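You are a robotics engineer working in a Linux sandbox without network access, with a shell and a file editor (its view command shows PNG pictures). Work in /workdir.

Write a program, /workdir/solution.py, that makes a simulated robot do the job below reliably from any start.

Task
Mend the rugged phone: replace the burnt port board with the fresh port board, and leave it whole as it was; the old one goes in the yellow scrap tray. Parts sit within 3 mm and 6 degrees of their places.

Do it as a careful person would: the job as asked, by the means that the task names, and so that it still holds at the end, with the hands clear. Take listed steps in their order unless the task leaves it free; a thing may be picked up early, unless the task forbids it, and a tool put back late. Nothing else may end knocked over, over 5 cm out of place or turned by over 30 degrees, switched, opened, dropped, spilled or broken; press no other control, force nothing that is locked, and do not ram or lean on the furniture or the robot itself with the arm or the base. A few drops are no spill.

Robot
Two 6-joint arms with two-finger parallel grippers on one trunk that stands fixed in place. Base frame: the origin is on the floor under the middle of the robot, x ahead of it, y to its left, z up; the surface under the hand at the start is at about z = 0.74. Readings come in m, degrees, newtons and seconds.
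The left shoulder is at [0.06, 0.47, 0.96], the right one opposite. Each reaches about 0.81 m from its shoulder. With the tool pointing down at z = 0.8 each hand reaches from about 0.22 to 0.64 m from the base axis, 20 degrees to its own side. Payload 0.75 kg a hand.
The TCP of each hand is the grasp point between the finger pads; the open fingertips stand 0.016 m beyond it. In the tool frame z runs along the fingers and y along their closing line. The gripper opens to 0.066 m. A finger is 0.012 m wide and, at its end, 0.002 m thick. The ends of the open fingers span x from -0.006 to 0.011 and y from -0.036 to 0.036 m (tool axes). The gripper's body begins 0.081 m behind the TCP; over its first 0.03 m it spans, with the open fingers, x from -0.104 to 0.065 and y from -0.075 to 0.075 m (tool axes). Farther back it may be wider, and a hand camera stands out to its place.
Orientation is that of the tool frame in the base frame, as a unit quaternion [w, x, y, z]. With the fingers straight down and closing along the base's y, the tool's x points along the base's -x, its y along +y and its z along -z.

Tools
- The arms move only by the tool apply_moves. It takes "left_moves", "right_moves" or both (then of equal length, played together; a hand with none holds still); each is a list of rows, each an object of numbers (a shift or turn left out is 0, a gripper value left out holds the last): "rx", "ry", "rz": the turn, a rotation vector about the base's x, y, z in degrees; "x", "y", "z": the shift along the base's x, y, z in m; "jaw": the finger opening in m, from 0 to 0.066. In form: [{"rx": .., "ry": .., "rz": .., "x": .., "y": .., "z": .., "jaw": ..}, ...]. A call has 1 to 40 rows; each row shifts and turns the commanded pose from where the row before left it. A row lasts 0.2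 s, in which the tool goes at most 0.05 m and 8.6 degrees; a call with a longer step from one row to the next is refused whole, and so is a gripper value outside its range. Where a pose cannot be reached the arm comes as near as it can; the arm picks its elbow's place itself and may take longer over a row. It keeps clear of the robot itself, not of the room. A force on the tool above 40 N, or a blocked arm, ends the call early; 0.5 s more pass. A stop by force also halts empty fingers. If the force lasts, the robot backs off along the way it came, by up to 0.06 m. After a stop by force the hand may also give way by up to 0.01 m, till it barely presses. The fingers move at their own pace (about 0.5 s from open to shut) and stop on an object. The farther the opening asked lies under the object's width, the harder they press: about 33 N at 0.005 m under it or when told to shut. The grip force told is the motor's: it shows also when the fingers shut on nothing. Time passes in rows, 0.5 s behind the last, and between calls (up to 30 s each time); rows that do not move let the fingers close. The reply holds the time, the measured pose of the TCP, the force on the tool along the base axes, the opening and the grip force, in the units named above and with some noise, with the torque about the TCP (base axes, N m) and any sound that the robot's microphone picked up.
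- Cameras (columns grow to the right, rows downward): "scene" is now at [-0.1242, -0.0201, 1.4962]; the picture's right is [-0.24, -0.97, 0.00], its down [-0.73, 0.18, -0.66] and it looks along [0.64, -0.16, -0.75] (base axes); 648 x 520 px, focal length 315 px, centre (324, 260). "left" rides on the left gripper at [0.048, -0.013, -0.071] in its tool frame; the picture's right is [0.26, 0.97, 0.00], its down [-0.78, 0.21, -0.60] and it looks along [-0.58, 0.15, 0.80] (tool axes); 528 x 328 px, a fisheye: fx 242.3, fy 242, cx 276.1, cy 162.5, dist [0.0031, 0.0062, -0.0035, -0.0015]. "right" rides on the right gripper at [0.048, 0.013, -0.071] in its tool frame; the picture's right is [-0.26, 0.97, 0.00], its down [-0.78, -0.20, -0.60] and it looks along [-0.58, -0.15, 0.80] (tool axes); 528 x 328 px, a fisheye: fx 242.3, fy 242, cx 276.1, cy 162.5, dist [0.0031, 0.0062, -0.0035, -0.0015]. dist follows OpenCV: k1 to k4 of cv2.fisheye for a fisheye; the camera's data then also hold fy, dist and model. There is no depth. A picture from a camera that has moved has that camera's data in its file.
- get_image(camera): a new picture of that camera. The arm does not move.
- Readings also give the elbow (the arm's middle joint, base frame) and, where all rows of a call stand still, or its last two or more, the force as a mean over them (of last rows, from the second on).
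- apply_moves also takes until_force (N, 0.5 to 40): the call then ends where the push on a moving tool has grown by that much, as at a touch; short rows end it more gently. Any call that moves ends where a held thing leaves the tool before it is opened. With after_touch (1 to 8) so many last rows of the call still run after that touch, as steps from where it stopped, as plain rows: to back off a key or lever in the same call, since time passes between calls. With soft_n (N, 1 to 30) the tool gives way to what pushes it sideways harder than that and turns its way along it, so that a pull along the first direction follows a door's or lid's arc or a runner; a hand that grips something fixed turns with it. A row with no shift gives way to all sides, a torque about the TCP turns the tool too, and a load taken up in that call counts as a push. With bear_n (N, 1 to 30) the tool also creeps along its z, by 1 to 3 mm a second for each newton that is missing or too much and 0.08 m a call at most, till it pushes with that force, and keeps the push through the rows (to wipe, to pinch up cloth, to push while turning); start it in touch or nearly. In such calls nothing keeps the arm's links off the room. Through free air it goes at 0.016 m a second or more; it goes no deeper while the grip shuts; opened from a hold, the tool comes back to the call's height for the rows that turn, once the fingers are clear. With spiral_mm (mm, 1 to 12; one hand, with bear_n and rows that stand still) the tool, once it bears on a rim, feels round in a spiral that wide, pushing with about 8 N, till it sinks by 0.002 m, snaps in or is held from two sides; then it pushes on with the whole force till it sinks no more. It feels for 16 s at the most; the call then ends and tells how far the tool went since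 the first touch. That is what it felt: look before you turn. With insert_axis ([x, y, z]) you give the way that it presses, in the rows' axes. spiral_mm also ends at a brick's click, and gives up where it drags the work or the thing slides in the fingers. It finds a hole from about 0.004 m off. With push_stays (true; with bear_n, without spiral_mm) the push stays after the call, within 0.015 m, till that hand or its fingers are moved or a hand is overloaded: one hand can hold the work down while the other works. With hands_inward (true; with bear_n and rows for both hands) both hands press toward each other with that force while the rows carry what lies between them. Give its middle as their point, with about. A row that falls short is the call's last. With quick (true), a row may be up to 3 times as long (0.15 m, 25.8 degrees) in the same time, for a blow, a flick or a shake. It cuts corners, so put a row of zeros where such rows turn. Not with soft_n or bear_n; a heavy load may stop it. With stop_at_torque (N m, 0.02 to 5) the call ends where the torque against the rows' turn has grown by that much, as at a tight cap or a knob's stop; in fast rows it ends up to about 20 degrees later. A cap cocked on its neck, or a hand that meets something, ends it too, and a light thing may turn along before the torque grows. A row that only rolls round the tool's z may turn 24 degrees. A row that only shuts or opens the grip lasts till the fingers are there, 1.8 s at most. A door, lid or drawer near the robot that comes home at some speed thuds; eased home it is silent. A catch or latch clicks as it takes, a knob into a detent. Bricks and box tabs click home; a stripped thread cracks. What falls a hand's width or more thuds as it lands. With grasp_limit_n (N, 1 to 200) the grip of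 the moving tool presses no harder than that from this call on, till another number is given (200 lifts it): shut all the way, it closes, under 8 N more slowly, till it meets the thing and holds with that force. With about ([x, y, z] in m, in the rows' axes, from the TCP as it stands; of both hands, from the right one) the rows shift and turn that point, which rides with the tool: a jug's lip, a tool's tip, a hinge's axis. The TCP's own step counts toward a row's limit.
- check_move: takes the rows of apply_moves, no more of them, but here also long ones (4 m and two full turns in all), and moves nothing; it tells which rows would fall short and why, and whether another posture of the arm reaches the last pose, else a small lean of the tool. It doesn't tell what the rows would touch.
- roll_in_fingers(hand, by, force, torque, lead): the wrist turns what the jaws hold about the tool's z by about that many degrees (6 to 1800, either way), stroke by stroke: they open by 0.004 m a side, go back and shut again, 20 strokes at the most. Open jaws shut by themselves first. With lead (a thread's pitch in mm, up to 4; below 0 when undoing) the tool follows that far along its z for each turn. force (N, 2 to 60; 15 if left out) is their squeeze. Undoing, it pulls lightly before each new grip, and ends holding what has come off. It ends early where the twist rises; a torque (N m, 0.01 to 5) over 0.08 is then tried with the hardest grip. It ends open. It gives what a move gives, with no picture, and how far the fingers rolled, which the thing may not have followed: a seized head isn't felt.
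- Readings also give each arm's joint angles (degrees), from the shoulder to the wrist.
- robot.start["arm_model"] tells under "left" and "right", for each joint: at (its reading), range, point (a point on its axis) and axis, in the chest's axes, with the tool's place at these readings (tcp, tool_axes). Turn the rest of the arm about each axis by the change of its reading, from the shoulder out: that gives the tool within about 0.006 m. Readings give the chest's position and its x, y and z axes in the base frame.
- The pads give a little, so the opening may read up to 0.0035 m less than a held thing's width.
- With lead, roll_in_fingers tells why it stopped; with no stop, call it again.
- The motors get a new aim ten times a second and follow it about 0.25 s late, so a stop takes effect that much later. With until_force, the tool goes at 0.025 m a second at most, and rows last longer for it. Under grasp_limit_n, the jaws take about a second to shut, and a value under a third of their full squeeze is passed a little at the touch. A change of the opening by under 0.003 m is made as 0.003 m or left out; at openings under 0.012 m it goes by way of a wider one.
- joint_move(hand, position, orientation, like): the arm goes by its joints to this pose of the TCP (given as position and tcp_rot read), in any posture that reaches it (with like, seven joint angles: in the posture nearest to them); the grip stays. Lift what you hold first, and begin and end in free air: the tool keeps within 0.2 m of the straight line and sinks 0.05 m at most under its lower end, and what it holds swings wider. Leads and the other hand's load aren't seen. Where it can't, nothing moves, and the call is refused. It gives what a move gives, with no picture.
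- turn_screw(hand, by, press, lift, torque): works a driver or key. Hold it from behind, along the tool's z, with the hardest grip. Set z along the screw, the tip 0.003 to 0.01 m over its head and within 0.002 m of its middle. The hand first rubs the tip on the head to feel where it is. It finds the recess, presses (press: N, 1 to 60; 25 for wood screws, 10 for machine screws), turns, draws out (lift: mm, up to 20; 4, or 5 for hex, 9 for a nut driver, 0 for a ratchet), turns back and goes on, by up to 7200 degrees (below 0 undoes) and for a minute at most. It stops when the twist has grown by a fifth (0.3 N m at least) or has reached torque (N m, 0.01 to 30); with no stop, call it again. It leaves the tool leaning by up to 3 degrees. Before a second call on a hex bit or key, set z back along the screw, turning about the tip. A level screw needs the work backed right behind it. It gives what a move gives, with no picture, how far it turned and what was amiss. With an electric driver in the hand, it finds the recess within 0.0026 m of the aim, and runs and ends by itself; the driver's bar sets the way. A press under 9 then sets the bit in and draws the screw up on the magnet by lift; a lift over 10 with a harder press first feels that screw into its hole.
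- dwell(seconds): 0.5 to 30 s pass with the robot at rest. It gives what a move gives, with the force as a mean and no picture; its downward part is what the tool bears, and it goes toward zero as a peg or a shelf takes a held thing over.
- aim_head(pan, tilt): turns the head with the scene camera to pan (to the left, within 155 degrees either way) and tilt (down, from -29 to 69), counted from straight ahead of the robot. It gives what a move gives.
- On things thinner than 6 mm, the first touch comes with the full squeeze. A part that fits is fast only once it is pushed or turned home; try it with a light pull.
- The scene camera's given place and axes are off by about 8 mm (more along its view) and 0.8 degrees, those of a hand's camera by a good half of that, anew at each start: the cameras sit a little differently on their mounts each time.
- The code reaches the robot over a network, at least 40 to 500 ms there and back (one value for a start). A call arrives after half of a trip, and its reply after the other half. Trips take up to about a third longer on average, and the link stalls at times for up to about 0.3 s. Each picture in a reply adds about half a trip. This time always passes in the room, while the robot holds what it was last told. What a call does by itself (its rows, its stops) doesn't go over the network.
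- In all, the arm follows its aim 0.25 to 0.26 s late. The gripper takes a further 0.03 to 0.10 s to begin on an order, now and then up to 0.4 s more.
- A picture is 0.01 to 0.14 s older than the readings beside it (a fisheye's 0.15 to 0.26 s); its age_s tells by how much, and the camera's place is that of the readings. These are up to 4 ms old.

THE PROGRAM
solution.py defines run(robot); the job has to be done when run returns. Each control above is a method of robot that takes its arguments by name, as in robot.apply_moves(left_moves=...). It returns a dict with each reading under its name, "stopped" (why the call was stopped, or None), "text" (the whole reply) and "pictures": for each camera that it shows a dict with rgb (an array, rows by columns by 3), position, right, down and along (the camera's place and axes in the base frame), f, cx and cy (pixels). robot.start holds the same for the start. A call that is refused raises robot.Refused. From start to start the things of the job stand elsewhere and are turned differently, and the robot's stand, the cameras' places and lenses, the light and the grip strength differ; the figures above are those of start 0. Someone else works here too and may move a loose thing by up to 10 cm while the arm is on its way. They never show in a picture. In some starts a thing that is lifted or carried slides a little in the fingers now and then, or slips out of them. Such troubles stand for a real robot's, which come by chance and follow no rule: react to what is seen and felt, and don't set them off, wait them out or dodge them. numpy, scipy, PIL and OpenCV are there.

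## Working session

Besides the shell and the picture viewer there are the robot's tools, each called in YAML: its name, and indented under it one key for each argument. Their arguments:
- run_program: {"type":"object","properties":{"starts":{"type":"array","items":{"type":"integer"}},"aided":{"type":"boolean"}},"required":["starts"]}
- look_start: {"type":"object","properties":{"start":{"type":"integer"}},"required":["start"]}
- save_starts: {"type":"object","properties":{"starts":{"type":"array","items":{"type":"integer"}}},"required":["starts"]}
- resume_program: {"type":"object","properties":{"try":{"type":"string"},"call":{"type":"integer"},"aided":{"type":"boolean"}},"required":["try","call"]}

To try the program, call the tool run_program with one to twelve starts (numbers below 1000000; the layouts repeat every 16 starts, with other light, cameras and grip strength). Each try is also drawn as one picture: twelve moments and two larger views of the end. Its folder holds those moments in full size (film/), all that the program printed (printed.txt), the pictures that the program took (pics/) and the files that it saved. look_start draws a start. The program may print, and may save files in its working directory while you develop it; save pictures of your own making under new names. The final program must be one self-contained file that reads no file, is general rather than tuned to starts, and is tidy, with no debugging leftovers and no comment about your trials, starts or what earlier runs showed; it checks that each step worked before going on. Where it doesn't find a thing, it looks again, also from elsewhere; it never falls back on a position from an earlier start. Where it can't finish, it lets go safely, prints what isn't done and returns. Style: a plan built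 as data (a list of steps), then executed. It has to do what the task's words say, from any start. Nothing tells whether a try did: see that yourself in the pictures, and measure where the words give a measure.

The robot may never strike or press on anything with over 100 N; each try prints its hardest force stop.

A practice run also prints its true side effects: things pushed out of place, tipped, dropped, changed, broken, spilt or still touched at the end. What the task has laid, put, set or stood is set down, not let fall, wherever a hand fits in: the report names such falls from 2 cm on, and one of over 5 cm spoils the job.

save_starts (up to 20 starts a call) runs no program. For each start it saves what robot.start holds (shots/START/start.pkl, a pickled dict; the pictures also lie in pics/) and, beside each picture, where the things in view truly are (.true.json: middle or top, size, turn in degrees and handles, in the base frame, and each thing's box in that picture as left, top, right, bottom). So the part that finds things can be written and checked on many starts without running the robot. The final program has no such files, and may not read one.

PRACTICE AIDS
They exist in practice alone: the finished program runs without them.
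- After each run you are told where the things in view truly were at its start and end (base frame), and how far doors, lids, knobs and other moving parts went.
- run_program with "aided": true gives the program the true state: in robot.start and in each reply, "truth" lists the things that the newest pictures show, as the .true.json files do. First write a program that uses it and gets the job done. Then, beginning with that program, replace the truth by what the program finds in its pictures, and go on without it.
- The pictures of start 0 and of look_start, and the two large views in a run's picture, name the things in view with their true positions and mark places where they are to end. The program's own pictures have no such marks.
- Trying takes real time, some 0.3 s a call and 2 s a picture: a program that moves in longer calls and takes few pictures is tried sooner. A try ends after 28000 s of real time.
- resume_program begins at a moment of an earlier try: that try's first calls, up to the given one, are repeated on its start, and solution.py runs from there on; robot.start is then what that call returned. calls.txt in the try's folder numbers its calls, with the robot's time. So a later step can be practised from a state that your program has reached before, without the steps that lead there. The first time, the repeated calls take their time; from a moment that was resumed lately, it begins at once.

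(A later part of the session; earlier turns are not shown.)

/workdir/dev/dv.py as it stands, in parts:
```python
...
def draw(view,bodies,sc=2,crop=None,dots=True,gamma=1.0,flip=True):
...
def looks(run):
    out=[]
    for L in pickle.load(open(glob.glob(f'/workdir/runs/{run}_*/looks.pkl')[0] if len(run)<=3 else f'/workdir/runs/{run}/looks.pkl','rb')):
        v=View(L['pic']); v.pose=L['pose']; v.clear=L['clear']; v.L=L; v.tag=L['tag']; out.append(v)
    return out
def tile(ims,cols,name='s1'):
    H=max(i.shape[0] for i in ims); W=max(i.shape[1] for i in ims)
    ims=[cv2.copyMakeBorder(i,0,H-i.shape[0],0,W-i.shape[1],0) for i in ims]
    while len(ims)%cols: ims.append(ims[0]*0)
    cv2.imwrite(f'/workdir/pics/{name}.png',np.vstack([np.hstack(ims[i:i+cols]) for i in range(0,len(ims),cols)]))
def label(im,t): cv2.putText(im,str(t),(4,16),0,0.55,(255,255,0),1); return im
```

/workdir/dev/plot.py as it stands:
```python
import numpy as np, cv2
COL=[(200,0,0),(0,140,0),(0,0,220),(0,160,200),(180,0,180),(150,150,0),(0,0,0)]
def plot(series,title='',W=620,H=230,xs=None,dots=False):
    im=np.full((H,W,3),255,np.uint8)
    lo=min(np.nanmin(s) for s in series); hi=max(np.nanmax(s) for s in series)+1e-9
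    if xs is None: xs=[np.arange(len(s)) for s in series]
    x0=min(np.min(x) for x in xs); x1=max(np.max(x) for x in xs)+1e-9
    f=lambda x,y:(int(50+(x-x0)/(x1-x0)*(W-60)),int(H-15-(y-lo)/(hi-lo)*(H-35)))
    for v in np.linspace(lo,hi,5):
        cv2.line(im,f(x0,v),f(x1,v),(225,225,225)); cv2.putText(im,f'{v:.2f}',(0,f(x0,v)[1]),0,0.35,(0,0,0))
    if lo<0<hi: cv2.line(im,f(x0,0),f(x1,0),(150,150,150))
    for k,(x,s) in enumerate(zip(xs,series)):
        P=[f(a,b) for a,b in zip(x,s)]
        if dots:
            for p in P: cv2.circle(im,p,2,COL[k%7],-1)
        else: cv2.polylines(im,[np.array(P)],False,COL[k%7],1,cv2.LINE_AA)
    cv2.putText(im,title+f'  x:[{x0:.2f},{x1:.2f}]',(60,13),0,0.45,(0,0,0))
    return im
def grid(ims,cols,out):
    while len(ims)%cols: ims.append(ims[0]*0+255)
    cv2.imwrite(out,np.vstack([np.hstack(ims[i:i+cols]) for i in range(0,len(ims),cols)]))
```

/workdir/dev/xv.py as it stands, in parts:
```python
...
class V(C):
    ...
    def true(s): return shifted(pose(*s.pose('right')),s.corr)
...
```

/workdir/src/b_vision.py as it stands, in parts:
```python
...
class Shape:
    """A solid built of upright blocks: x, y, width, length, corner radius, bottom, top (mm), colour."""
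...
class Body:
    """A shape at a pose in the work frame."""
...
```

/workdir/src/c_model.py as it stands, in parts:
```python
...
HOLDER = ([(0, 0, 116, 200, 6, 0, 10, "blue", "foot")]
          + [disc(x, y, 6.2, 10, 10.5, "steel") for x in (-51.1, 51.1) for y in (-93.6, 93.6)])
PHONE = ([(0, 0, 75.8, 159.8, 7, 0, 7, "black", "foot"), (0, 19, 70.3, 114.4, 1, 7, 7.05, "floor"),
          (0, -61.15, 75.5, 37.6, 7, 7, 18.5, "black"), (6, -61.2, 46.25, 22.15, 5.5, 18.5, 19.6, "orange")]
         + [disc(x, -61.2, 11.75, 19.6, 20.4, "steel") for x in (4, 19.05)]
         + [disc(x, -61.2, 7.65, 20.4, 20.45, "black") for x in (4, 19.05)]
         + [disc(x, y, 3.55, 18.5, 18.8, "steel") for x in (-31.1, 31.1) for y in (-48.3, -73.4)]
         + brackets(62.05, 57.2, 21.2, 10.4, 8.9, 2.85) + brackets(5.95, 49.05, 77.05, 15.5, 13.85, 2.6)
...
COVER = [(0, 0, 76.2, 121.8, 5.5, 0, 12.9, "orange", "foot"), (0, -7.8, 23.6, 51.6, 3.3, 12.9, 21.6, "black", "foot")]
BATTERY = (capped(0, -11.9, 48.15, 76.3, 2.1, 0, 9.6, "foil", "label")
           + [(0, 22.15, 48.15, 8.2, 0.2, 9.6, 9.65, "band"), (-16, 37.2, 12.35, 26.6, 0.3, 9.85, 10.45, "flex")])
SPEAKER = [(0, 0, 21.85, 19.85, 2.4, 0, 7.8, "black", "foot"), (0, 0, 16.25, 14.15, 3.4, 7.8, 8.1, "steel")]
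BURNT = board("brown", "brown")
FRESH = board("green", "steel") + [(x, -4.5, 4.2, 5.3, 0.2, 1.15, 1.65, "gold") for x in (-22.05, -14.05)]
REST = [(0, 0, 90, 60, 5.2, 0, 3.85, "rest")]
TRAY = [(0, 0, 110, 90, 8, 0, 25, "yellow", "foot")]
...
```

```bash
cd /workdir; cat src/b_vision.py
```

```text
# ---------------------------------------------------------------- pictures

class View:
    """One picture with its lens and the camera's pose."""

    def __init__(self, picture):
        self.rgb = np.ascontiguousarray(picture["rgb"])
        self.focal = np.array([picture["f"], picture.get("fy", picture["f"])])
        self.centre = np.array([picture["cx"], picture["cy"]])
        self.dist = picture.get("dist") if picture.get("model") == "fisheye" else None
        axes = np.array([picture["right"], picture["down"], picture["along"]]).T
        self.told = pose(picture["position"], Rotation.from_matrix(axes).as_matrix())
        self.pose = self.told.copy()
        self.colour = self.rgb.astype(np.float32) + DARK_LEVEL
        self.clear = np.ones(self.rgb.shape[:2], np.uint8)
        if self.dist is not None:
            v, u = np.indices(self.clear.shape)
            self.clear[np.hypot(u - self.centre[0], v - self.centre[1]) > LENS_CIRCLE] = 0

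    def _bend(self, angle):
        k, a2 = self.dist, angle * angle
        return 1 + a2 * (k[0] + a2 * (k[1] + a2 * (k[2] + a2 * k[3])))

    def pixels(self, points):
        """Pixels of points given in the camera's frame."""
        xy, z = points[..., :2], points[..., 2:]
        if self.dist is None:
            return self.centre + self.focal * xy / np.maximum(z, 1e-6)
        radius = np.linalg.norm(xy, axis=-1, keepdims=True) + 1e-12
        angle = np.arctan2(radius, z)
        return self.centre + self.focal * xy / radius * angle * self._bend(angle)

    def project(self, points):
        return self.pixels(apply(inverse(self.pose), points))

    def rays(self, pixels):
        """Unit directions of pixels, in the camera's frame."""
        xy = (np.asarray(pixels, float) - self.centre) / self.focal
        radius = np.linalg.norm(xy, axis=-1, keepdims=True) + 1e-12
        angle = np.arctan(radius) if self.dist is None else radius
        for _ in range(0 if self.dist is None else 4):
            angle = radius / self._bend(angle)
        return np.concatenate([np.sin(angle) * xy / radius, np.cos(angle)], -1)

    def on_level(self, pixels, z):
        """Where the rays of pixels meet the level at height z."""
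        rays = self.rays(pixels) @ self.pose[:3, :3].T
        return self.pose[:3, 3] + rays * (z - self.pose[2, 3]) / np.minimum(rays[..., 2:], -1e-3)

    def hide(self, solids):
        """Blank out what some convex solids cover, each given by its corners."""
        covered = np.zeros_like(self.clear)
        for corners in solids:
            cv2.fillConvexPoly(covered, cv2.convexHull(self.project(corners).round().astype(np.int32)), 1)
        self.clear = self.clear * (1 - cv2.dilate(covered, np.ones((3, 3), np.uint8)))

    def sees(self, pixels):
        return sample(self.clear, pixels, cv2.INTER_NEAREST) > 0


def sample(image, pixels, mode=cv2.INTER_LINEAR):
    """The image's values at an array of pixel places; zero outside of it."""
    flat = np.asarray(pixels, np.float32).reshape(-1, 2)
    padded = np.zeros(((len(flat) // 1024 + 1) * 1024, 2), np.float32)
    padded[:len(flat)] = flat
    values = cv2.remap(image, padded.reshape(-1, 1024, 2), None, mode)
    values = values.reshape(len(padded), *image.shape[2:])[:len(flat)]
    return values.reshape(*np.shape(pixels)[:-1], *image.shape[2:])


# ---------------------------------------------------------------- shapes and their edges

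def outline(width, length, radius, counts):
    """Points and tangents round a rectangle with rounded corners."""
    points, tangents = [], []
    half = np.array([width, length]) / 2
    for side in range(4):
        out = np.array([np.cos(side * np.pi / 2), np.sin(side * np.pi / 2)]).round()
        along = np.array([-out[1], out[0]])
        run = abs(along) @ half - radius
        for s in (np.arange(counts[side % 2]) + 0.5) / max(counts[side % 2], 1) * 2 - 1:
            points.append(out * half + along * run * s)
            tangents.append(along)
        for a in (np.arange(counts[2]) + 0.5) / max(counts[2], 1) * np.pi / 2:
            points.append((out + along) * (half - radius) + radius * (out * np.cos(a) + along * np.sin(a)))
            tangents.append(along * np.cos(a) - out * np.sin(a))
    return np.array(points), np.array(tangents)


class Shape:
    """A solid built of upright blocks: x, y, width, length, corner radius, bottom, top (mm), colour."""

    def __init__(self, blocks, spacing=2.0, counts=None):
        self.blocks = np.array([block[:7] for block in blocks], float) * MM
        self.colours = np.array([COLOURS[block[7]] for block in blocks], float)
        self.counts = counts or [
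            [int(round(run / spacing)) for run in (b[3] - 2 * b[4], b[2] - 2 * b[4], b[4] * np.pi / 2)]
            for b in blocks]
        points, tangents, self.solids = [], [], []
        for index, (x, y, width, length, radius, bottom, top) in enumerate(self.blocks):
            ring, along = outline(width, length, radius, self.counts[index])
            self.solids.append(np.vstack([np.c_[ring + (x, y), np.full(len(ring), z)] for z in (top, bottom)]))
            if "plain" in blocks[index][8:]:
                continue
            for z in (top, bottom) if "foot" in blocks[index][8:] else (top,):
                points.append(np.c_[ring + (x, y), np.full(len(ring), z)])
                tangents.append(np.c_[along, np.zeros(len(ring))])
        self.points, self.tangents = np.vstack(points), np.vstack(tangents)

    def cast(self, origin, rays):
        """Distance and colour of what each ray meets first."""
        x, y, width, length, radius, bottom, top = self.blocks.T
        half = np.c_[width, length, top - bottom] / 2
        start = origin - np.c_[x, y, (top + bottom) / 2]
        rays = np.where(abs(rays) < 1e-9, 1e-9, rays)
        middle, reach = -start / rays[:, None], half / abs(rays)[:, None]
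        enter, leave = middle - reach, (middle + reach).min(-1)
        depth, level = enter.max(-1), enter.argmax(-1) == 2
        depth[(depth > leave) | (leave < 0)] = np.inf
        i, j = np.nonzero(np.isfinite(depth))
        hit = start[j, :2] + rays[i, :2] * depth[i, j, None]
        inner = half[j, :2] - radius[j, None]
        corner = (abs(hit) > inner).all(1) & (np.linalg.norm(abs(hit) - inner, axis=1) > radius[j])
        i, j, off = i[corner], j[corner], (hit - np.sign(hit) * inner)[corner]
        a, b = (rays[i, :2] ** 2).sum(1), (off * rays[i, :2]).sum(1)
        root = b * b - a * ((off ** 2).sum(1) - radius[j] ** 2)
        farther = depth[i, j] - (b + np.sqrt(np.maximum(root, 0))) / a
        depth[i, j] = np.where((root > 0) & (b < 0) & (farther < leave[i, j]), farther, np.inf)
        level[i, j] = False
        rows, first = np.arange(len(rays)), depth.argmin(1)
        return depth[rows, first], self.colours[first] * np.where(level[rows, first], 1, SIDE_SHADE)[:, None]


class Fingers:
    """The fingers at some opening, in the hand's frame, whose origin lies between their tips."""

    def __init__(self, width):
        sides, half = [np.array([1, side, 1]) * MM for side in (-1, 1)], np.array([0, width / 2 / MM, 0])
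        points, tangents = [], []
        for side in sides:
            for start, end, count in FINGER_EDGES:
                points.append((np.linspace(start, end, count) + half) * side)
                tangents.append(np.tile(np.subtract(start, end) * side * side[1], (count, 1)))
        self.points, tangents = np.vstack(points), np.vstack(tangents)
        self.tangents = tangents / np.linalg.norm(tangents, axis=1, keepdims=True)
        cuts = np.array(FINGER_CUTS, float)
        cuts = np.vstack([np.linspace(cuts[0], cuts[1], 6)[:-1], cuts[1:]])
        rings = np.stack([cuts[:, [x, y, 0]] for x in (1, 2) for y in (3, 4)], 1) + half
        self.solids = [pair * side for side in sides for pair in np.concatenate([rings[1:], rings[:-1]], 1)]


class Body:
    """A shape at a pose in the work frame."""

    def __init__(self, shape, at):
        self.shape, self.pose = shape, at

    def solids(self):
        return [apply(self.pose, corners) for corners in self.shape.solids]


def cast(view, bodies, pixels):
    """Distance and colour that the bodies, or the bench behind them, show at some pixels."""
    rays = view.rays(pixels)
    depth, colour = np.full(len(rays), np.inf), np.tile(np.array(COLOURS["bench"], float), (len(rays), 1))
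    for body in (body for body in bodies if isinstance(body.shape, Shape)):
        camera = inverse(body.pose) @ view.pose
        d, c = body.shape.cast(camera[:3, 3], rays @ camera[:3, :3].T)
        colour[d < depth] = c[d < depth]
        depth = np.minimum(depth, d)
    return depth, colour


class Edges:
    """The edge points of a body that a view should show, with the step in colour across each."""

    def __init__(self, view, body, bodies):
        local = inverse(view.pose) @ body.pose
        points = apply(local, body.shape.points)
        pixels = view.pixels(points)
        index = np.nonzero(view.sees(pixels))[0]
        points, pixels = points[index], pixels[index]
        along = view.pixels(points + body.shape.tangents[index] @ local[:3, :3].T * 0.1 * MM) - pixels
        normals = along[:, ::-1] * (1, -1) / (np.linalg.norm(along, axis=1, keepdims=True) + 1e-12)
        depth, colour = cast(view, bodies, np.vstack([pixels, pixels + normals, pixels - normals]))
        if isinstance(body.shape, Fingers):
            colour[2 * len(index):] = COLOURS["black"]
        tones = np.log(colour + DARK_LEVEL).reshape(3, -1, 3)
        steps = (tones[1] - tones[2]) @ COLOUR_WEIGHT
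        size = np.linalg.norm(steps, axis=1)
        keep = (depth[:len(index)] > np.linalg.norm(points, axis=1) - 0.3 * MM) & (size > FAINT_STEP)
        self.index, self.pixels, self.normals = index[keep], pixels[keep], normals[keep]
        self.points = body.shape.points[self.index]
        self.sizes = size[keep]
        self.filters = (steps[keep] / size[keep, None]) @ COLOUR_WEIGHT

    def find(self, view, reach):
        """Seek each edge along its normal; notes its place and how strong it is there."""
        offsets = np.arange(-2 * reach - 4, 2 * reach + 5) / 2
        across = self.pixels[:, None] + offsets[:, None] * self.normals[:, None]
        along = self.normals[:, None, ::-1] * (1, -1)
        colours = sum(sample(view.colour, across + s * along) for s in (-1, 0, 1)) / 3 + 1e-3
        steps = (colours[:, 4:] + colours[:, 3:-1] - colours[:, 1:-3] - colours[:, :-4]) * 0.75
        clear, offsets, colours = view.sees(across), offsets[2:-2], colours[:, 2:-2]
        steps[~(clear[:, 4:] & clear[:, :-4])] = 0
        rise = np.einsum("nkc,nc->nk", steps / np.maximum(colours, DARK_LEVEL), self.filters)
        peak = (rise[:, 1:-1] >= rise[:, 2:]) & (rise[:, 1:-1] > rise[:, :-2])
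        merit = np.minimum(rise[:, 1:-1] / self.sizes[:, None], 0.8) * (1 - 0.4 * abs(offsets[1:-1]) / reach)
        rows, best = np.arange(len(rise)), np.where(peak, merit, -1).argmax(1) + 1
        strength = rise[rows, best] * peak[rows, best - 1]
        self.weights = (strength > np.maximum(0.2 * self.sizes, FAINT_STEP / 2)) * np.clip(strength / 0.5, 0, 1)
        plain = np.einsum("nkc,nc->nk", steps, self.filters / np.maximum(colours[rows, best], DARK_LEVEL))
        near = abs(np.arange(len(offsets)) - best[:, None]) <= 2
        best = np.where(near, plain, -np.inf)[:, 1:-1].argmax(1) + 1
        low, top, high = plain[rows, best - 1], plain[rows, best], plain[rows, best + 1]
        fine = np.clip((high - low) / np.maximum(2 * (2 * top - low - high), 1e-6), -1, 1) / 2
        self.targets = self.pixels + (offsets[best] + fine)[:, None] * self.normals

    def errors(self, view, body):
        return ((view.project(apply(body.pose, self.points)) - self.targets) * self.normals).sum(1)


def slopes(view, local, points, normals):
    """How far points move along their normals in the picture as their frame is nudged."""
    seen = apply(local, points)
    pixels = view.pixels(seen)
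    rates = np.stack([((view.pixels(seen + axis * 1e-6) - pixels) * normals).sum(1) / 1e-6
                      for axis in local[:3, :3].T], 1)
    return np.c_[rates, np.cross(points, rates)]


def fit(view, bodies, loose, reaches=(6, 4, 2, 2)):
    """Move the camera and bodies in loose, each within its spread, till the edges meet the picture's.

    Returns, for each body, the share of its edge points that agree and the number in sight.
    """
    things = list(loose)
    priors = [thing.pose.copy() for thing in things]
    sigma = np.concatenate([np.maximum(loose[thing], 1e-7) for thing in things])
    for reach in reaches:
        edges = {body: Edges(view, body, bodies) for body in bodies if view in loose or body in loose}
        for e in edges.values():
            e.find(view, reach)
        for width in (reach, reach / 2, max(reach / 3, 0.8), max(reach / 4, 0.6)):
            matrix = np.diag(sigma ** -2)
            vector = np.concatenate([as_step(inverse(p) @ t.pose) for p, t in zip(priors, things)]) / sigma ** 2
            for body, e in edges.items():
                errors = e.errors(view, body)
                rows = np.zeros((len(errors), len(sigma)))
                local = inverse(view.pose) @ body.pose
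                for k, thing in enumerate(things):
                    if thing is body:
                        rows[:, 6 * k:6 * k + 6] = slopes(view, local, e.points, e.normals)
                    elif thing is view:
                        rows[:, 6 * k:6 * k + 6] = -slopes(view, np.eye(4), apply(local, e.points), e.normals)
                weights = e.weights / (1 + (errors / width) ** 2) ** 2 / EDGE_NOISE ** 2
                matrix += rows.T @ (rows * weights[:, None])
                vector += rows.T @ (errors * weights)
            for thing, step in zip(things, -np.linalg.solve(matrix, vector).reshape(-1, 6)):
                thing.pose = thing.pose @ nudge(step)
    agree = {body: (abs(e.errors(view, body)) < 1.2) & (e.weights > 0) for body, e in edges.items()}
    return {body: (a.sum() / max(len(a), 1), len(a)) for body, a in agree.items()}


def edge_scores(view, edges, pixels, blur):
    """How well the picture shows these edges at each of several sets of pixel places."""
    tone = np.log(cv2.GaussianBlur(view.colour, (0, 0), blur))
    step = edges.normals * blur * 1.3
    rise = np.einsum("knc,nc->kn", sample(tone, pixels + step) - sample(tone, pixels - step), edges.filters)
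    clear = view.sees(pixels + 1.5 * step) & view.sees(pixels - 1.5 * step)
    return (np.clip(rise / edges.sizes, -0.3, 0.6) * clear).sum(1)



def snap(view, bodies, reach):
    """Turn the camera by up to some pixels, till the bodies' edges roughly meet the picture's."""
    shifts = np.stack(np.meshgrid(*[np.arange(-reach, reach + 1, 2)] * 2), -1).reshape(-1, 1, 2)
    edges = [Edges(view, body, bodies) for body in bodies]
    scores = sum(edge_scores(view, e, e.pixels + shifts, 2.0) for e in edges)
    if scores.max() > 0:
        middle = np.vstack([e.pixels for e in edges]).mean(0)
        axis = np.cross(view.rays(middle + shifts[scores.argmax(), 0]), view.rays(middle))
        view.pose = view.pose @ nudge(np.r_[0, 0, 0, axis])


def scan(view, body, bodies, steps):
    """Move a body by that of some steps, in its own frame, after which its edges show best."""
    edges = Edges(view, body, bodies)
    turns = Rotation.from_rotvec(steps[:, 3:]).as_matrix()
    points = np.einsum("kij,nj->kni", turns, edges.points) + steps[:, None, :3]
    scores = edge_scores(view, edges, view.pixels(apply(inverse(view.pose) @ body.pose, points)), 1.5)
    body.pose = body.pose @ nudge(steps[scores.argmax()])


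def lattice(*axes):
    """All steps with these shifts (mm) and turns (degrees); each of the six is given as its reach and stride."""
    values = [np.arange(-int(axis[0] / axis[1]), int(axis[0] / axis[1]) + 1) * axis[1] if axis else [0] for axis in axes]
    return np.stack(np.meshgrid(*values), -1).reshape(-1, 6) * spread(1, 1)
```

```bash
cd /workdir; cat src/d_arm.py; cat dev/hx.py
```

```text
# ---------------------------------------------------------------- the arm

JOINTS = [0, 1, 3, 4, 5, 6]
PLAY = np.array([0.3, 0.8, 0.3, 0.18, 0.1, 0.25]) * DEG
SAG = np.array([0.0, 2.3, 1.3, 0.0, 0.0, 0.0]) * DEG
SHOULDER_MOST = 66.0 * DEG
ELBOW_LEAST = 28.0 * DEG
STILL = {"x": 0.0}
ROW_KEYS = ("x", "y", "z", "rx", "ry", "rz")
CREEP_TIME = np.array([15.0, 40.0, 12.0, 30.0, 30.0, 40.0])
UP = np.array([0.0, 0.0, 1.0])
SMALL_TURN = np.array([0.1, 0.08, 0.15, 0.1, 0.05, 0.15]) * DEG


class Trouble(Exception):
    """Something that keeps a step from being done."""


class Chain:
    """The arm's kinematics."""

    def __init__(self, start):
        model, chest = start["arm_model"]["right"], np.array(start["chest position"])
        self.zero = np.radians(model["at"])[JOINTS]
        self.range = np.radians(model["range"])[JOINTS]
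        self.range[1, 1], self.range[2, 0] = SHOULDER_MOST, ELBOW_LEAST
        self.points = np.array(model["point"])[JOINTS] + chest
        axes = np.array(model["axis"])[JOINTS]
        self.axes = axes / np.linalg.norm(axes, axis=1, keepdims=True)
        self.tool = pose(model["tcp"] + chest, Rotation.from_matrix(np.transpose(model["tool_axes"])).as_matrix())

    def forward(self, joints):
        """The tool's pose and its Jacobian."""
        turns = Rotation.from_rotvec(self.axes * (joints - self.zero)[:, None]).as_matrix()
        link, axes, points = np.eye(4), [], []
        for axis, point, rotation in zip(self.axes, self.points, turns):
            axes.append(link[:3, :3] @ axis)
            points.append(apply(link, point))
            link = link @ pose(point - rotation @ point, rotation)
        tool = link @ self.tool
        return tool, np.vstack([np.cross(axes, tool[:3, 3] - np.array(points)).T, np.transpose(axes)])

    def solve(self, target, joints):
        """The joint angles next to the given ones that put the tool at the target; None if there are none."""
        for _ in range(40):
            tool, jacobian = self.forward(joints)
            step = np.linalg.solve(jacobian.T @ jacobian + 1e-7 * np.eye(6), jacobian.T @ gap(target, tool))
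            joints = joints + step * min(1, 0.3 / (abs(step).max() + 1e-12))
            if abs(step).max() < 1e-6:
                return joints
        return None

    def allows(self, joints):
        return joints is not None and (joints > self.range[:, 0]).all() and (joints < self.range[:, 1]).all()


class Arm:
    """The right arm. A joint follows only once its aim leads it by its play, and it sags under gravity."""

    def __init__(self, robot):
        self.robot, self.chain, self.heard = robot, Chain(robot.start), []
        self.play, self.lead, self.offset = PLAY * 0.9, np.zeros(6), np.zeros(6)
        self.time = robot.start["time"]
        self.note(robot.start)
        self.aim = self.joints.copy()

    def note(self, reply):
        w, *xyz = reply["right_tcp_rot"]
        read = pose(reply["right_position"], Rotation.from_quat([*xyz, w]).as_matrix())
        joints = np.radians(reply["right_joint angles"])[JOINTS]
        tool, jacobian = self.chain.forward(joints)
        weights = 1 / spread(0.1, 0.045)
        matrix = np.vstack([jacobian * weights[:, None], np.eye(6) / (0.03 * DEG)])
        self.joints = joints + np.linalg.lstsq(matrix, np.r_[gap(read, tool) * weights, np.zeros(6)], rcond=None)[0]
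        self.read, self.jacobian = self.chain.forward(self.joints)
        self.width, self.force = reply["right_grip_width"], np.array(reply["right_force"])
        self.heard += [line[6:].strip() for line in reply["text"].splitlines() if line.startswith("heard:")]
        self.lead *= np.exp((self.time - reply["time"]) / CREEP_TIME)
        self.time = reply["time"]

    def aim_for(self, joints, lead=0):
        """The aim that leads these joint angles by so much, with the sag made up for."""
        return joints - SAG * abs(self.chain.forward(joints)[1][2]) + self.offset + lead

    def anchor(self):
        """Set the aim outright, since rows only ever add to it."""
        self.aim = self.aim_for(self.joints)
        target = self.chain.forward(self.aim)[0]
        orientation = np.roll(Rotation.from_matrix(target[:3, :3]).as_quat(), 1)
        like = np.insert(np.degrees(self.aim), 2, 0.0)
        self.note(self.robot.joint_move(hand="right", position=target[:3, 3].tolist(),
                                        orientation=orientation.tolist(), like=like.tolist()))

    def send(self, aims, free=True, **options):
        """Lead the aim through some joint angles. In free air, learn how far off they end."""
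        rows, lead, last = [], self.lead, self.chain.forward(self.aim)[0]
        for aim in aims:
            target = self.chain.forward(aim)[0]
            step = gap(target, last)
            count = int(max(np.linalg.norm(step[:3]) / 0.049, np.linalg.norm(step[3:]) / (8.5 * DEG))) + 1
            rows += [dict(zip(ROW_KEYS, (step / count / np.repeat((1, DEG), 3)).tolist()))] * count
            lead, last, self.aim = np.clip(lead + aim - self.aim, -self.play, self.play), target, aim
        reply = self.robot.apply_moves(right_moves=rows + [STILL], **options)
        self.note(reply)
        self.lead = lead
        if reply["stopped"]:
            self.aim, self.lead = self.joints.copy(), np.zeros(6)
            raise Trouble("the arm met something")
        if free:
            self.offset += 0.3 * (self.aim - self.aim_for(self.joints, self.lead))

    def path(self, start, targets, stride):
        """Joint angles along straight lines through some poses."""
        path = [self.joints]
        for target in targets:
            step = gap(target, start)
            count = int(max(np.linalg.norm(step[:3]) / stride, np.linalg.norm(step[3:]) / (7.5 * DEG))) + 1
            for k in range(1, count + 1):
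                path.append(self.chain.solve(shifted(start, step * k / count), path[-1]))
                if path[-1] is None:
                    break
            if not self.chain.allows(path[-1]):
                raise Trouble("a pose is out of reach")
            start = target

    def glide(self, *targets, stride=0.04, free=True):
        """Go straight through some poses, to within a few millimetres."""
        path = self.path(self.read, targets, stride)
        leads = np.clip(np.diff(path, axis=0) * 6, -self.play, self.play)
        aims = [self.aim_for(joints, lead) for joints, lead in zip(path[1:], leads)]
        self.send([self.aim_for(path[0], 0.7 * leads[0])] + aims + [aims[-1], self.aim_for(path[-1])], free)

    def push(self, step, rows=1, **options):
        """Shift the aim, and with six numbers turn it, without regard to the play."""
        start, aims = self.chain.forward(self.aim)[0], [self.aim]
        for k in range(1, rows + 1):
            aims.append(self.chain.solve(shifted(start, np.asarray(step) * k / rows), aims[-1]))
            if aims[-1] is None:
                raise Trouble("a pose is out of reach")
        self.send(aims[1:], **options)

    def hop(self, target):
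        """A short move in which only the joints that must turn are led past their play."""
        step = np.linalg.solve(self.jacobian, gap(target, self.read))
        goal, sides = self.joints + step, np.clip(step / SMALL_TURN, -1, 1)
        self.send([self.aim_for(goal, sides * self.play)] * 2 + [self.aim_for(goal)])
        self.play = np.clip(self.play + 0.2 * sides * (goal - self.joints), 0.6 * PLAY, 1.4 * PLAY)

    def trim(self, error, point):
        """Work off a small level error of a point by shifting the aim only, since every turn of the aim jolts the tool.

        Sideways the base joint creeps. Outward the wrist follows, as the shoulder's aim moves within its play.
        """
        rates = self.jacobian[:3] + np.cross(self.jacobian[3:].T, point - self.read[:3, 3]).T
        sideways, outward = np.linalg.solve(rates[:2, [0, 4]], error[:2])
        step = np.zeros(6)
        step[0] = (self.aim_for(self.joints) - self.aim)[0] + np.clip(6 * sideways, -self.play[0], self.play[0]) * 0.85
        step[4] = 0.7 * outward + 0.5 * np.clip(outward / (0.1 * DEG), -1, 1) * abs(np.sign(outward) * self.play[4] - self.lead[4])
        step[1] = -step[4]
        self.push(self.jacobian[:3] @ step, free=False)

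    def settle(self, target, frame, within, tries):
        """Bring a frame that rides on the tool to where it is with the tool at the target, within six bounds."""
        for _ in range(tries):
            error = gap(target @ frame, self.read @ frame)
            off = abs(error) > within
            TRACE(self, error, off)
            if not off.any():
                return True
            if off[2:].any() or np.linalg.norm(error[:2]) > 3 * MM:
                self.hop(target)
            else:
                self.trim(error, (self.read @ frame)[:3, 3])
        return False

    def jaws(self, width, **options):
        self.note(self.robot.apply_moves(right_moves=[{"jaw": float(width)}, STILL], **options))

# ---- exploration hand
import pickle
np.set_printoptions(precision=2, suppress=True, linewidth=200)
def tool(yaw=0,pitch=0): return turn('z',yaw)@turn('y',-pitch)@np.diag([-1.,1,-1])
FLAT=spread((1,1,0),(0,0,1))
def mm(t): return np.r_[t[:3,3]/MM,Rotation.from_matrix(t[:3,:3]).as_rotvec(degrees=True)]
class Hand:
    def __init__(self,robot,things):
        self.robot,self.arm,self.things=robot,Arm(robot),things
        self.mount,self.correction,self.held,self.grip=MOUNT,np.zeros(6),None,None
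        self.log=[]
    @property
    def pose(self): return shifted(self.arm.read@TIPS,self.correction)
    def reading(self,target): return shifted(target,-self.correction)@inverse(TIPS)
    def glide(self,*targets,**kw): self.arm.glide(*map(self.reading,targets),**kw)
    def settle(self,target,within,tries=30,frame=np.eye(4)):
        LOG.clear(); ok=self.arm.settle(self.reading(target),TIPS@frame,within,tries); print('   settle',ok,' '.join(LOG)); return ok
    def picture(self):
        r=self.robot.get_image(camera='right'); v=View(r['pictures']['right']); v.truth=r.get('truth'); v.pic=r['pictures']['right']; return v
    def calibrate(self):
        view,fingers=self.picture(),Body(Fingers(self.arm.width),inverse(MOUNT)); view.pose=np.eye(4)
        scan(view,fingers,[],lattice((12,1),(8,1),(12,1.5),0,0,0))
        view.pose,fingers.pose=inverse(fingers.pose),np.eye(4)
        q=fit(view,[fingers],{view:spread(3,0.5)},(5,3,2))[fingers]; self.mount=view.pose
        print('mount',gap(self.mount,MOUNT)/spread(1,1),q)
    def look(self,tag='',reach=10,cam=spread(4,1.5),show=(),hold=spread((0.7,0.7,0.5),1.0)):
        view=self.picture(); view.pose=self.pose@self.mount; view.hide(Body(Fingers(self.arm.width),self.pose).solids())
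        bodies=[b for b in self.things.values() if b is not self.held]; clear=view.clear; old=self.correction
        if self.held:
            self.held.pose=self.pose@self.grip
            fit(view,bodies+[self.held],{self.held:hold},(5,3)); self.grip=inverse(self.pose)@self.held.pose
            view.hide(self.held.solids())
        snap(view,bodies,reach)
        q=fit(view,bodies,{view:cam,**{b:FLAT for n,b in self.things.items() if n!='holder' and b is not self.held}},(6,4,2,2))
        self.correction=gap(view.pose@inverse(self.mount),self.arm.read@TIPS); view.clear=clear
        if self.held:
            self.held.pose=self.pose@self.grip
            q.update(fit(view,bodies+[self.held],{self.held:hold},(2,2))); self.grip=inverse(self.pose)@self.held.pose
        ph=inverse(self.things['phone'].pose)
        print(f'{self.arm.time:.0f}',tag,'tips',mm(ph@self.pose)[:3],'dcorr',(self.correction-old)/spread(1,1),' '.join(f'{n}:{q[b][0]:.2f}/{q[b][1]}' for n,b in self.things.items() if q[b][1]>10))
        for n in show: print('    ',n,mm(ph@self.things[n].pose))
        if self.held: print('     in hand',mm(inverse(self.grip))[:3],'at',mm(ph@self.held.pose))
        self.log.append(dict(tag=tag,pic=view.pic,pose=view.pose,clear=clear,truth=view.truth,things={n:b.pose.copy() for n,b in self.things.items()},read=self.arm.read,width=self.arm.width,mount=self.mount,correction=self.correction,held=[n for n,b in self.things.items() if b is self.held],grip=self.grip))
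        return view
    def save(self): pickle.dump(self.log,open('looks.pkl','wb'))
def shapes():
    return dict(holder=HOLDER,phone=PHONE,burnt=BURNT,speaker=SPEAKER,battery=BATTERY,cover=COVER,fresh=FRESH,rest=REST,tray=TRAY)
def restore(robot,path=None,index=-1):
    robot.start['arm_model']=pickle.load(open('/workdir/shots/0/start.pkl','rb'))['arm_model']
    L=pickle.load(open(path,'rb'))[index]
    T={n:Body(Shape(b),L['things'][n]) for n,b in shapes().items() if n in L['things']}
    h=Hand(robot,T); h.mount=L['mount']; h.correction=L['correction']
    if L['held']: h.held=T[L['held'][0]]; h.grip=L['grip']
    return h
GRASP=dict(battery=(pose((0,-12*MM,2.8*MM),tool(90,0)),0.048,0.060,9.7),speaker=(pose((0,0,4.2*MM),tool(0,12)),0.020,0.028,8),
  burnt=(pose((13.4*MM,-1.75*MM,4*MM),tool(0,16)),0.012,0.019,8),cover=(pose((0,-7.8*MM,15.7*MM),tool(90,0)),0.023,0.04,22.3))
GRASP['fresh']=GRASP['burnt']
def up(t,h): return shifted(t,UP*h*MM)
def pick(h,name,lift=30):
    b=h.things[name]; g,width,opening,top=GRASP[name]; over=top-g[2,3]/MM
    h.glide(up(b.pose@g,over+30)); h.arm.jaws(opening); h.look('above '+name,show=[name])
    h.glide(up(b.pose@g,over+5)); h.look('hover',show=[name]); h.settle(up(b.pose@g,over+4),spread((1,1,2),1.5))
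    h.glide(b.pose@g); h.look('down',show=[name]); ok=h.settle(b.pose@g,spread((1,1,0.8),1.5),8); h.look('settled',show=[name]); print(ok,gap(b.pose@g,h.pose)/spread(1,1))
    h.arm.jaws(0); print('width',h.arm.width,h.arm.force); h.look('shut',show=[name])
    h.held=b; h.grip=inverse(h.pose)@b.pose; h.look('held')
    h.glide(up(h.pose,12),stride=0.005); print(h.arm.force,h.arm.heard); h.look('lifted'); h.glide(up(h.pose,lift)); h.look('high')
def park(h,at,opening):
    t=at@inverse(h.grip); h.glide(up(t,40)); h.look('over spot'); t=at@inverse(h.grip); h.glide(up(t,6)); h.look('low'); h.glide(up(at@inverse(h.grip),0)); h.look('set')
    h.arm.jaws(opening); b=h.held; b.pose=flat_pose(*b.pose[:2,3],at[2,3],yaw_of(b.pose)); h.held=None; h.look('open'); h.glide(up(h.pose,45)); h.look('off')

LOG=[]
def TRACE(a,e,off): LOG.append('%s%.1f,%.1f,%.1f,%.1f'%('H' if off[2:].any() else '',*(e/spread(1,1))[[0,1,2,5]]))
SEAT=dict(fresh=((0,62,7),2.85,0.45),speaker=((-16,62,8.3),3.0,1.0),battery=((0,17.9,7),2.6,0.3),cover=((0,19,7),4.7,0.25))
def truth(v,name):
    key=dict(fresh='fresh port board',speaker='speaker module',battery='large battery',cover='orange back cover',phone='rugged phone')[name]
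    return [(t['centre'],t['yaw'],t['tilt'],t['foot_top_z']) for t in v.truth or [] if t['name']==key]
def seat(h,name,off=(0,0,0),over=1.3,opening=None):
    p,ribs,yaw=SEAT[name]; b=h.things[name]
    def goal(z): return h.things['phone'].pose@flat_pose(*(np.add(p,(off[0],off[1],ribs+z))*MM),off[2])
    h.glide(up(goal(25),0)@inverse(h.grip)); h.look('over seat')
    h.glide(goal(over+1)@inverse(h.grip),stride=0.01)
    tol=spread((0.25,0.25,1.2),(1.2,1.2,yaw))
    for k in range(6):
        v=h.look('hover'); e=gap(goal(over),b.pose)
        if (abs(e)<tol*1.3).all(): break
        h.settle(goal(over)@inverse(h.grip),tol,20,h.grip)
    print('RELEASE error',e/spread(1,1),truth(v,name))
    h.arm.jaws(opening or GRASP[name][2]); h.held=None; b.pose=h.things['phone'].pose@pose(np.array(p)*MM)
    v=h.look('released',show=[name]); bodies=list(h.things.values()); p0=b.pose.copy(); q=fit(v,bodies,{b:spread((1,1,1),(4,2,1))},(5,3,2))
    print('RESULT',gap(b.pose,h.things['phone'].pose@pose(np.array(p)*MM))/spread(1,1),q[b],truth(v,name),h.arm.heard); b.pose=p0
```

```bash
cd /workdir; cat dev/e21.py; cat dev/dv.py; cat dev/show.sh; tail -3 runs/026*/calls.txt; dev/show.sh 026 | tail -60
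```

```text
def run(robot):
    h=restore(robot,'/workdir/runs/025_start0/looks.pkl')
    try:
        h.arm.anchor()
        for n in ('speaker','battery','cover'):
            pick(h,n,55); seat(h,n); h.glide(up(h.pose,40)); h.look('off',show=[n])
    finally: h.save()
import sys,pickle,glob,time; sys.path.insert(0,'/workdir/dev')
from plot import *
for f in ('a_geom','c_model','b_vision'): exec(open(f'/workdir/src/{f}.py').read())
np.set_printoptions(precision=3, suppress=True, linewidth=170)
def draw(view,bodies,sc=2,crop=None,dots=True,gamma=1.0,flip=True):
    im=(255*(view.rgb[...,::-1]/255.)**gamma).astype(np.uint8)
    im=cv2.resize(im,None,fx=sc,fy=sc,interpolation=cv2.INTER_CUBIC)
    if dots:
      for b in bodies:
        e=Edges(view,b,bodies); e.find(view,2); er=e.errors(view,b)
        for p,w,r in zip(e.pixels,e.weights,er):
            cv2.circle(im,tuple((((p+0.5)*sc-0.5)*16).round().astype(int)),14,(0,255,0) if w>0 and abs(r)<0.7 else (0,255,255) if w>0 and abs(r)<1.2 else (255,0,255),-1,cv2.LINE_AA,4)
    if crop is not None:
        x0,y0,x1,y1=[int(c*sc) for c in crop]; im=im[y0:y1,x0:x1]
    return np.ascontiguousarray(im[::-1,::-1]) if flip else im
def ortho(view,T,xr,yr,z,res=0.15,gamma=1.0,step=10):
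    xs=np.arange(xr[0],xr[1],res); ys=np.arange(yr[1],yr[0],-res)
    X,Y=np.meshgrid(xs,ys); P=apply(T,np.stack([X,Y,X*0+z],-1)*MM)
    im=sample(view.rgb,view.project(P),cv2.INTER_CUBIC)[...,::-1]
    im=np.ascontiguousarray((255*(im/255.)**gamma).astype(np.uint8))
    for x in range(int(np.ceil(xr[0]/step))*step,int(xr[1]),step):
        u=int(round((x-xr[0])/res)); cv2.putText(im,str(x),(u+2,12),0,0.4,(0,255,255)); cv2.line(im,(u,0),(u,8),(0,255,255))
        for y in range(int(np.ceil(yr[0]/step))*step,int(yr[1]),step):
            v=int(round((yr[1]-y)/res)); cv2.putText(im,str(y),(2,v-2),0,0.4,(0,255,255)); cv2.drawMarker(im,(u,v),(0,255,255),0,5)
    return im
def logviews(path):
    out=[]; last=None
    for tag,r,c in pickle.load(open(path,'rb')):
        if 'right_position' in r: last=r
        if 'pictures' in r and 'right' in r['pictures'] and 'right_position' not in r:
            v=View(r['pictures']['right']); v.read=last; v.tag=tag; v.truth=r.get('truth'); out.append(v)
    return out
from scipy.optimize import least_squares
def bundle(V,build,P,free,reaches=(8,5,3,2,2),verbose=True):
    """build(P,counts)-> {name:(blocks)}; each view has .scene(P)-> list of (name,pose). Fits P[free] and camera poses."""
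    for reach in reaches:
        S={n:Shape(b) for n,b in build(P).items()}
        obs=[]
        for v in V:
            names=[n for n,_ in v.scene(P)]; B=[Body(S[n],T) for n,T in v.scene(P)]
            if not getattr(v,'fixed',False): fit(v,B,{v:spread(20,6)},(reach,))
            o=[]
            for b in B:
                e=Edges(v,b,B); e.find(v,reach); o.append(e)
            obs.append(o)
        def res(P,poses):
            S2={n:Shape(b,counts=S[n].counts) for n,b in build(P).items()}
            out=[]
            for v,o,T in zip(V,obs,poses):
                Ti=inverse(T)
                out.append(np.concatenate([((v.pixels(apply(Ti@Tb,S2[n].points[e.index]))-e.targets)*e.normals).sum(1) for (n,Tb),e in zip(v.scene(P),o)]))
            return out
        w0=[np.concatenate([e.weights for e in o]) for o in obs]
        for width in (reach,reach/2,max(reach/3,.7),max(reach/4,.5)):
            poses=[v.pose for v in V]; r0=res(P,poses); JP=[]
            for k in free:
                Q=dict(P); Q[k]+=0.01; JP.append([(a-b)/0.01 for a,b in zip(res(Q,poses),r0)])
            JC=[]
            for k in range(6):
                d=np.zeros(6); d[k]=1e-5; JC.append([(a-b)/1e-5 for a,b in zip(res(P,[T@nudge(d) for T in poses]),r0)])
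            n=len(free); N=n+6*len(V); H=np.diag(np.r_[np.full(n,0.3),np.tile(spread(20,6)**-2.,len(V))]); g=np.zeros(N)
            for i,v in enumerate(V):
                J=np.array([j[i] for j in JP]+[j[i]*(0 if getattr(v,'fixed',False) else 1) for j in JC]).T; w=w0[i]/(1+(r0[i]/width)**2)**2; ix=np.r_[np.arange(n),n+6*i+np.arange(6)]
                H[np.ix_(ix,ix)]+=J.T@(J*w[:,None]); g[ix]+=J.T@(w*r0[i])
            d=-np.linalg.solve(H,g)
            for k,x in zip(free,d): P[k]+=x
            for i,v in enumerate(V): v.pose=v.pose@nudge(d[n+6*i:n+6*i+6])
        r=np.concatenate(r0); w=np.concatenate(w0)>0
        if verbose: print('reach',reach,'median',np.median(abs(r[w])).round(3),'inl',((abs(r)<0.7)&w).mean().round(3))
    sd=np.sqrt(np.diag(np.linalg.inv(H)))
    print(', '.join(f'{k}={P[k]:.2f}±{s:.2f}' for k,s in zip(free,sd)))
    return P
def bodies_of(v,build,P):
    S={n:Shape(b) for n,b in build(P).items()}; return [Body(S[n],T) for n,T in v.scene(P)]
def zoom(rgb,box,sc,gamma=0.5,step=20):
    x0,y0,x1,y1=box
    im=(255*(rgb[y0:y1,x0:x1,::-1]/255.)**gamma).astype(np.uint8); im=cv2.resize(im,None,fx=sc,fy=sc,interpolation=cv2.INTER_CUBIC)
    for x in range(-(-x0//step)*step,x1,step):
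        u=int((x-x0+0.5)*sc); cv2.putText(im,str(x),(u+2,12),0,0.4,(0,255,255))
        for y in range(-(-y0//step)*step,y1,step):
            v=int((y-y0+0.5)*sc); cv2.putText(im,str(y),(2,v-2),0,0.4,(0,255,255)); cv2.drawMarker(im,(u,v),(0,255,255),0,5)
    return im
def looks(run):
    out=[]
    for L in pickle.load(open(glob.glob(f'/workdir/runs/{run}_*/looks.pkl')[0] if len(run)<=3 else f'/workdir/runs/{run}/looks.pkl','rb')):
        v=View(L['pic']); v.pose=L['pose']; v.clear=L['clear']; v.L=L; v.tag=L['tag']; out.append(v)
    return out
def tile(ims,cols,name='s1'):
    H=max(i.shape[0] for i in ims); W=max(i.shape[1] for i in ims)
    ims=[cv2.copyMakeBorder(i,0,H-i.shape[0],0,W-i.shape[1],0) for i in ims]
    while len(ims)%cols: ims.append(ims[0]*0)
    cv2.imwrite(f'/workdir/pics/{name}.png',np.vstack([np.hstack(ims[i:i+cols]) for i in range(0,len(ims),cols)]))
def label(im,t): cv2.putText(im,str(t),(4,16),0,0.55,(255,255,0),1); return im
#!/bin/bash
sed -E 's/(holder|tray|rest|burnt):[0-9.]+\/[0-9]+ ?//g; s/dcorr \[[^]]*\]//' /workdir/runs/$1*/printed.txt | cut -c1-${2:-230}
531 582.8 s get_image
532 585.0 s apply_moves
533 585.0 s get_image
509 held tips [-121.96 -157.63   -7.8 ]  battery:1.00/187 cover:0.99/340 
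     in hand [ -0.1  -12.43   2.35] at [-109.53 -158.01  -10.09   -0.08   -0.5   -91.2 ]
[ 0.1 -0.1 -1.5] []
511 lifted tips [-122.07 -158.18    3.73]  battery:0.97/188 cover:0.99/338 
     in hand [ -0.07 -12.42   2.32] at [-109.64 -158.49    1.46   -0.45   -0.79  -90.92]
514 high tips [-127.05 -153.46   58.2 ]  phone:0.48/23 battery:0.94/170 cover:0.99/232 
     in hand [ -0.09 -12.4    2.3 ] at [-114.67 -154.28   55.98   -0.15   -0.66  -93.29]
518 over seat tips [-1.68  3.99 41.2 ]  phone:0.83/211 battery:0.86/188 
     in hand [ -0.03 -11.56   1.89] at [-2.23 15.59 39.7   1.93  0.79  2.78]
520 hover tips [-0.13  5.61 13.54]  phone:0.84/413 speaker:0.76/34 battery:0.89/188 fresh:0.98/54 
     in hand [ -0.08 -11.63   1.93] at [-0.1  17.26 11.66  0.28 -0.2   0.34]
   settle True H0.1,0.6,-0.8,-0.3 -0.0,0.7,0.0,-0.2 -0.3,0.4,-0.0,-0.2 -0.3,0.4,-0.0,-0.2 -0.3,0.2,0.3,-0.2 -0.3,0.1,0.3,-0.2 -0.1,0.1,0.3,-0.2
526 hover tips [ 0.19  6.19 12.64]  phone:0.82/417 speaker:0.79/33 battery:0.88/188 fresh:0.98/54 
     in hand [ -0.11 -11.65   1.94] at [ 0.29 17.84 10.74  0.19 -0.13  0.07]
RELEASE error [-0.29  0.06  0.16 -0.19  0.13 -0.07] [([0.5, -0.116, 0.766], -180.0, 1, [0.759, 0.772])]
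528 released tips [ 0.22  6.29 12.71]  phone:0.81/509 speaker:0.87/53 battery:0.85/206 fresh:1.00/66 
     battery [-0.14 17.82  7.    0.   -0.   -0.27]
RESULT [-0.09 -0.04 -0.09  0.3  -0.09 -0.26] (np.float64(0.8640776699029126), 206) [([0.5, -0.117, 0.762], 180.0, 0, [0.757, 0.768])] []
530 off tips [-0.31  5.88 51.88]  phone:0.86/585 speaker:0.79/53 battery:0.91/206 fresh:0.99/79 
     battery [-0.07 17.67  7.    0.   -0.   -0.28]
536 above cover tips [  30.57 -179.06   40.36]  phone:0.92/225 cover:0.99/229
     cover [  33.5  -176.85  -10.     -0.      0.    -90.72]
538 hover tips [  25.04 -178.88   17.5 ]  phone:0.85/191 cover:0.99/226
     cover [  33.35 -177.12  -10.     -0.      0.    -90.66]
   settle True 0.5,1.9,-1.2,0.2 -0.5,1.5,-1.2,0.2 -0.5,1.5,-1.2,0.2 -0.5,1.4,-1.1,0.2 -0.3,1.4,-1.2,0.3 -0.5,1.2,-1.2,0.3 -0.6,1.2,-1.2,0.3 -0.6,1.0,-1.2,0.3
546 down tips [  25.64 -175.99    5.46]  phone:0.83/135 cover:0.93/219
     cover [  33.32 -177.12  -10.     -0.      0.    -90.68]
   settle True -0.1,-1.0,0.2,-0.0 0.1,-0.8,0.2,-0.0
548 settled tips [  25.4  -176.21    5.57]  phone:0.80/135 cover:0.91/221
     cover [  33.44 -177.12  -10.     -0.      0.    -90.66]
True [ 0.25 -0.82  0.13  0.11 -0.15 -0.07]
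width 0.0228 [-0.2  0.2  0.3]
549 shut tips [  25.56 -176.38    5.56]  phone:0.79/136 cover:0.99/175
     cover [  33.56 -176.53  -10.     -0.      0.    -90.71]
549 held tips [  25.64 -176.59    5.69]  phone:0.79/136 cover:0.99/175
     in hand [-0.04 -8.03 15.54] at [  33.6  -176.73   -9.89   -0.23    0.2   -90.64]
[ 1.9  0.8 -1.1] []
551 lifted tips [  27.19 -176.52   16.69]  phone:0.89/196 cover:0.98/175
     in hand [-0.04 -8.03 15.59] at [  35.11 -176.64    1.04   -0.37    0.3   -90.48]
553 high tips [  25.93 -175.88   70.8 ]  phone:0.92/326 battery:1.00/46 cover:0.94/176
     in hand [-0.2  -7.98 15.48] at [  33.82 -175.84   55.27    0.58    1.11  -90.32]
558 over seat tips [-5.2  16.29 51.01]  phone:0.96/23 cover:0.75/177 
     in hand [-0.13 -7.81 19.07] at [-5.24 23.84 31.84 -0.78  0.38  0.35]
560 hover tips [-0.28 11.22 34.05]  phone:1.00/15 cover:0.88/179 
     in hand [-0.29 -8.1  19.51] at [ 0.01 18.84 14.35 -1.39  0.18 -0.41]
   settle True H-0.1,0.2,-1.4,0.4 H0.1,-0.2,2.5,0.2 H0.2,0.8,1.2,-0.0 H-0.5,0.1,-2.6,-0.0 H-1.5,-0.6,-2.7,-0.0 H0.8,0.9,2.5,-0.0 H-0.1,-0.1,1.3,-0.0 H0.2,0.8,1.4,-0.1 H0.5,0.1,1.5,0.1 0.8,0.8,0.1,0.1 -0.4,-0.2,-0.3,0.1 0.1,0.1,-0.
574 hover tips [-0.27 11.24 32.89]  phone:1.00/14 cover:0.88/178 
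     in hand [-0.26 -8.17 19.54] at [ 0.   19.38 13.34 -0.12 -0.09  0.09]
   settle True -0.0,-0.4,-0.3,-0.1 -0.0,-0.4,-0.4,-0.1 -0.0,-0.4,-0.5,-0.1 -0.0,-0.4,-0.6,-0.1 0.2,0.2,-0.6,-0.1
578 hover tips [-0.62 11.02 33.27]  phone:1.00/16 cover:0.90/178 
     in hand [-0.23 -8.15 19.55] at [-0.38 19.1  13.68 -0.21 -0.06  0.1 ]
   settle True 0.4,-0.1,-0.7,-0.1 -0.1,-0.4,-0.7,-0.1 0.4,0.0,-0.8,-0.1 0.2,-0.1,-0.9,-0.1
581 hover tips [-0.44 11.   33.58]  phone:0.94/16 cover:0.89/178 
     in hand [-0.26 -8.14 19.53] at [-0.22 19.06 14.02 -0.24  0.05  0.19]
RELEASE error [ 0.22 -0.06 -1.02  0.24 -0.05 -0.19] [([0.5, -0.116, 0.775], -180.0, 0, [0.764, 0.787])]
583 released tips [-0.07 10.24 33.58]  phone:0.97/33 cover:0.96/224 
     cover [ 0.42 18.68  7.   -0.   -0.    0.1 ]
RESULT [ 0.41 -0.33  0.11 -0.1   0.02  0.09] (np.float64(0.96875), 224) [([0.5, -0.116, 0.77], -180.0, 0, [0.758, 0.781])] []
585 off tips [-0.94  9.8  77.88]  phone:0.94/33 cover:0.98/254 
     cover [ 0.34 18.72  7.    0.   -0.   -0.02]
```

View /workdir/start0/pics/000_scene.png

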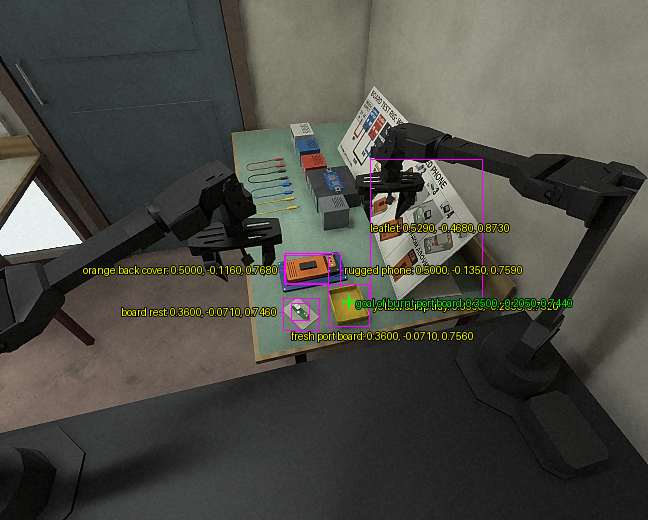

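```bash
cd /workdir; python3 -c "
import json
for t in json.load(open('shots/0/pics/000_scene.true.json')): print(t)
" 2>&1 | head -40; ls runs/026*; ls runs/026*/film
```

```text
time_s
things
calls.txt
film
film.png
looks.pkl
pics
printed.txt
solution.py
00_246s.png
01_274s.png
02_289s.png
03_323s.png
04_342s.png
05_380s.png
06_401s.png
07_445s.png
08_470s.png
09_522s.png
10_549s.png
11_585s.png
```

```bash
cd /workdir; cat > /tmp/v.py <<'E'
exec(open('/workdir/dev/dv.py').read())
V=looks('026')
S={n:Shape(b) for n,b in dict(holder=HOLDER,phone=PHONE,burnt=BURNT,speaker=SPEAKER,battery=BATTERY,cover=COVER,fresh=FRESH,rest=REST,tray=TRAY).items()}
ims=[]
for v in [V[-8],V[-7],V[-3],V[-1]]:
    B=[Body(S[n],T) for n,T in v.L['things'].items()]
    ims.append(label(draw(v,B,sc=1.8),v.tag))
tile(ims,2)
E
python3 /tmp/v.py
```

```text
(no output)
```

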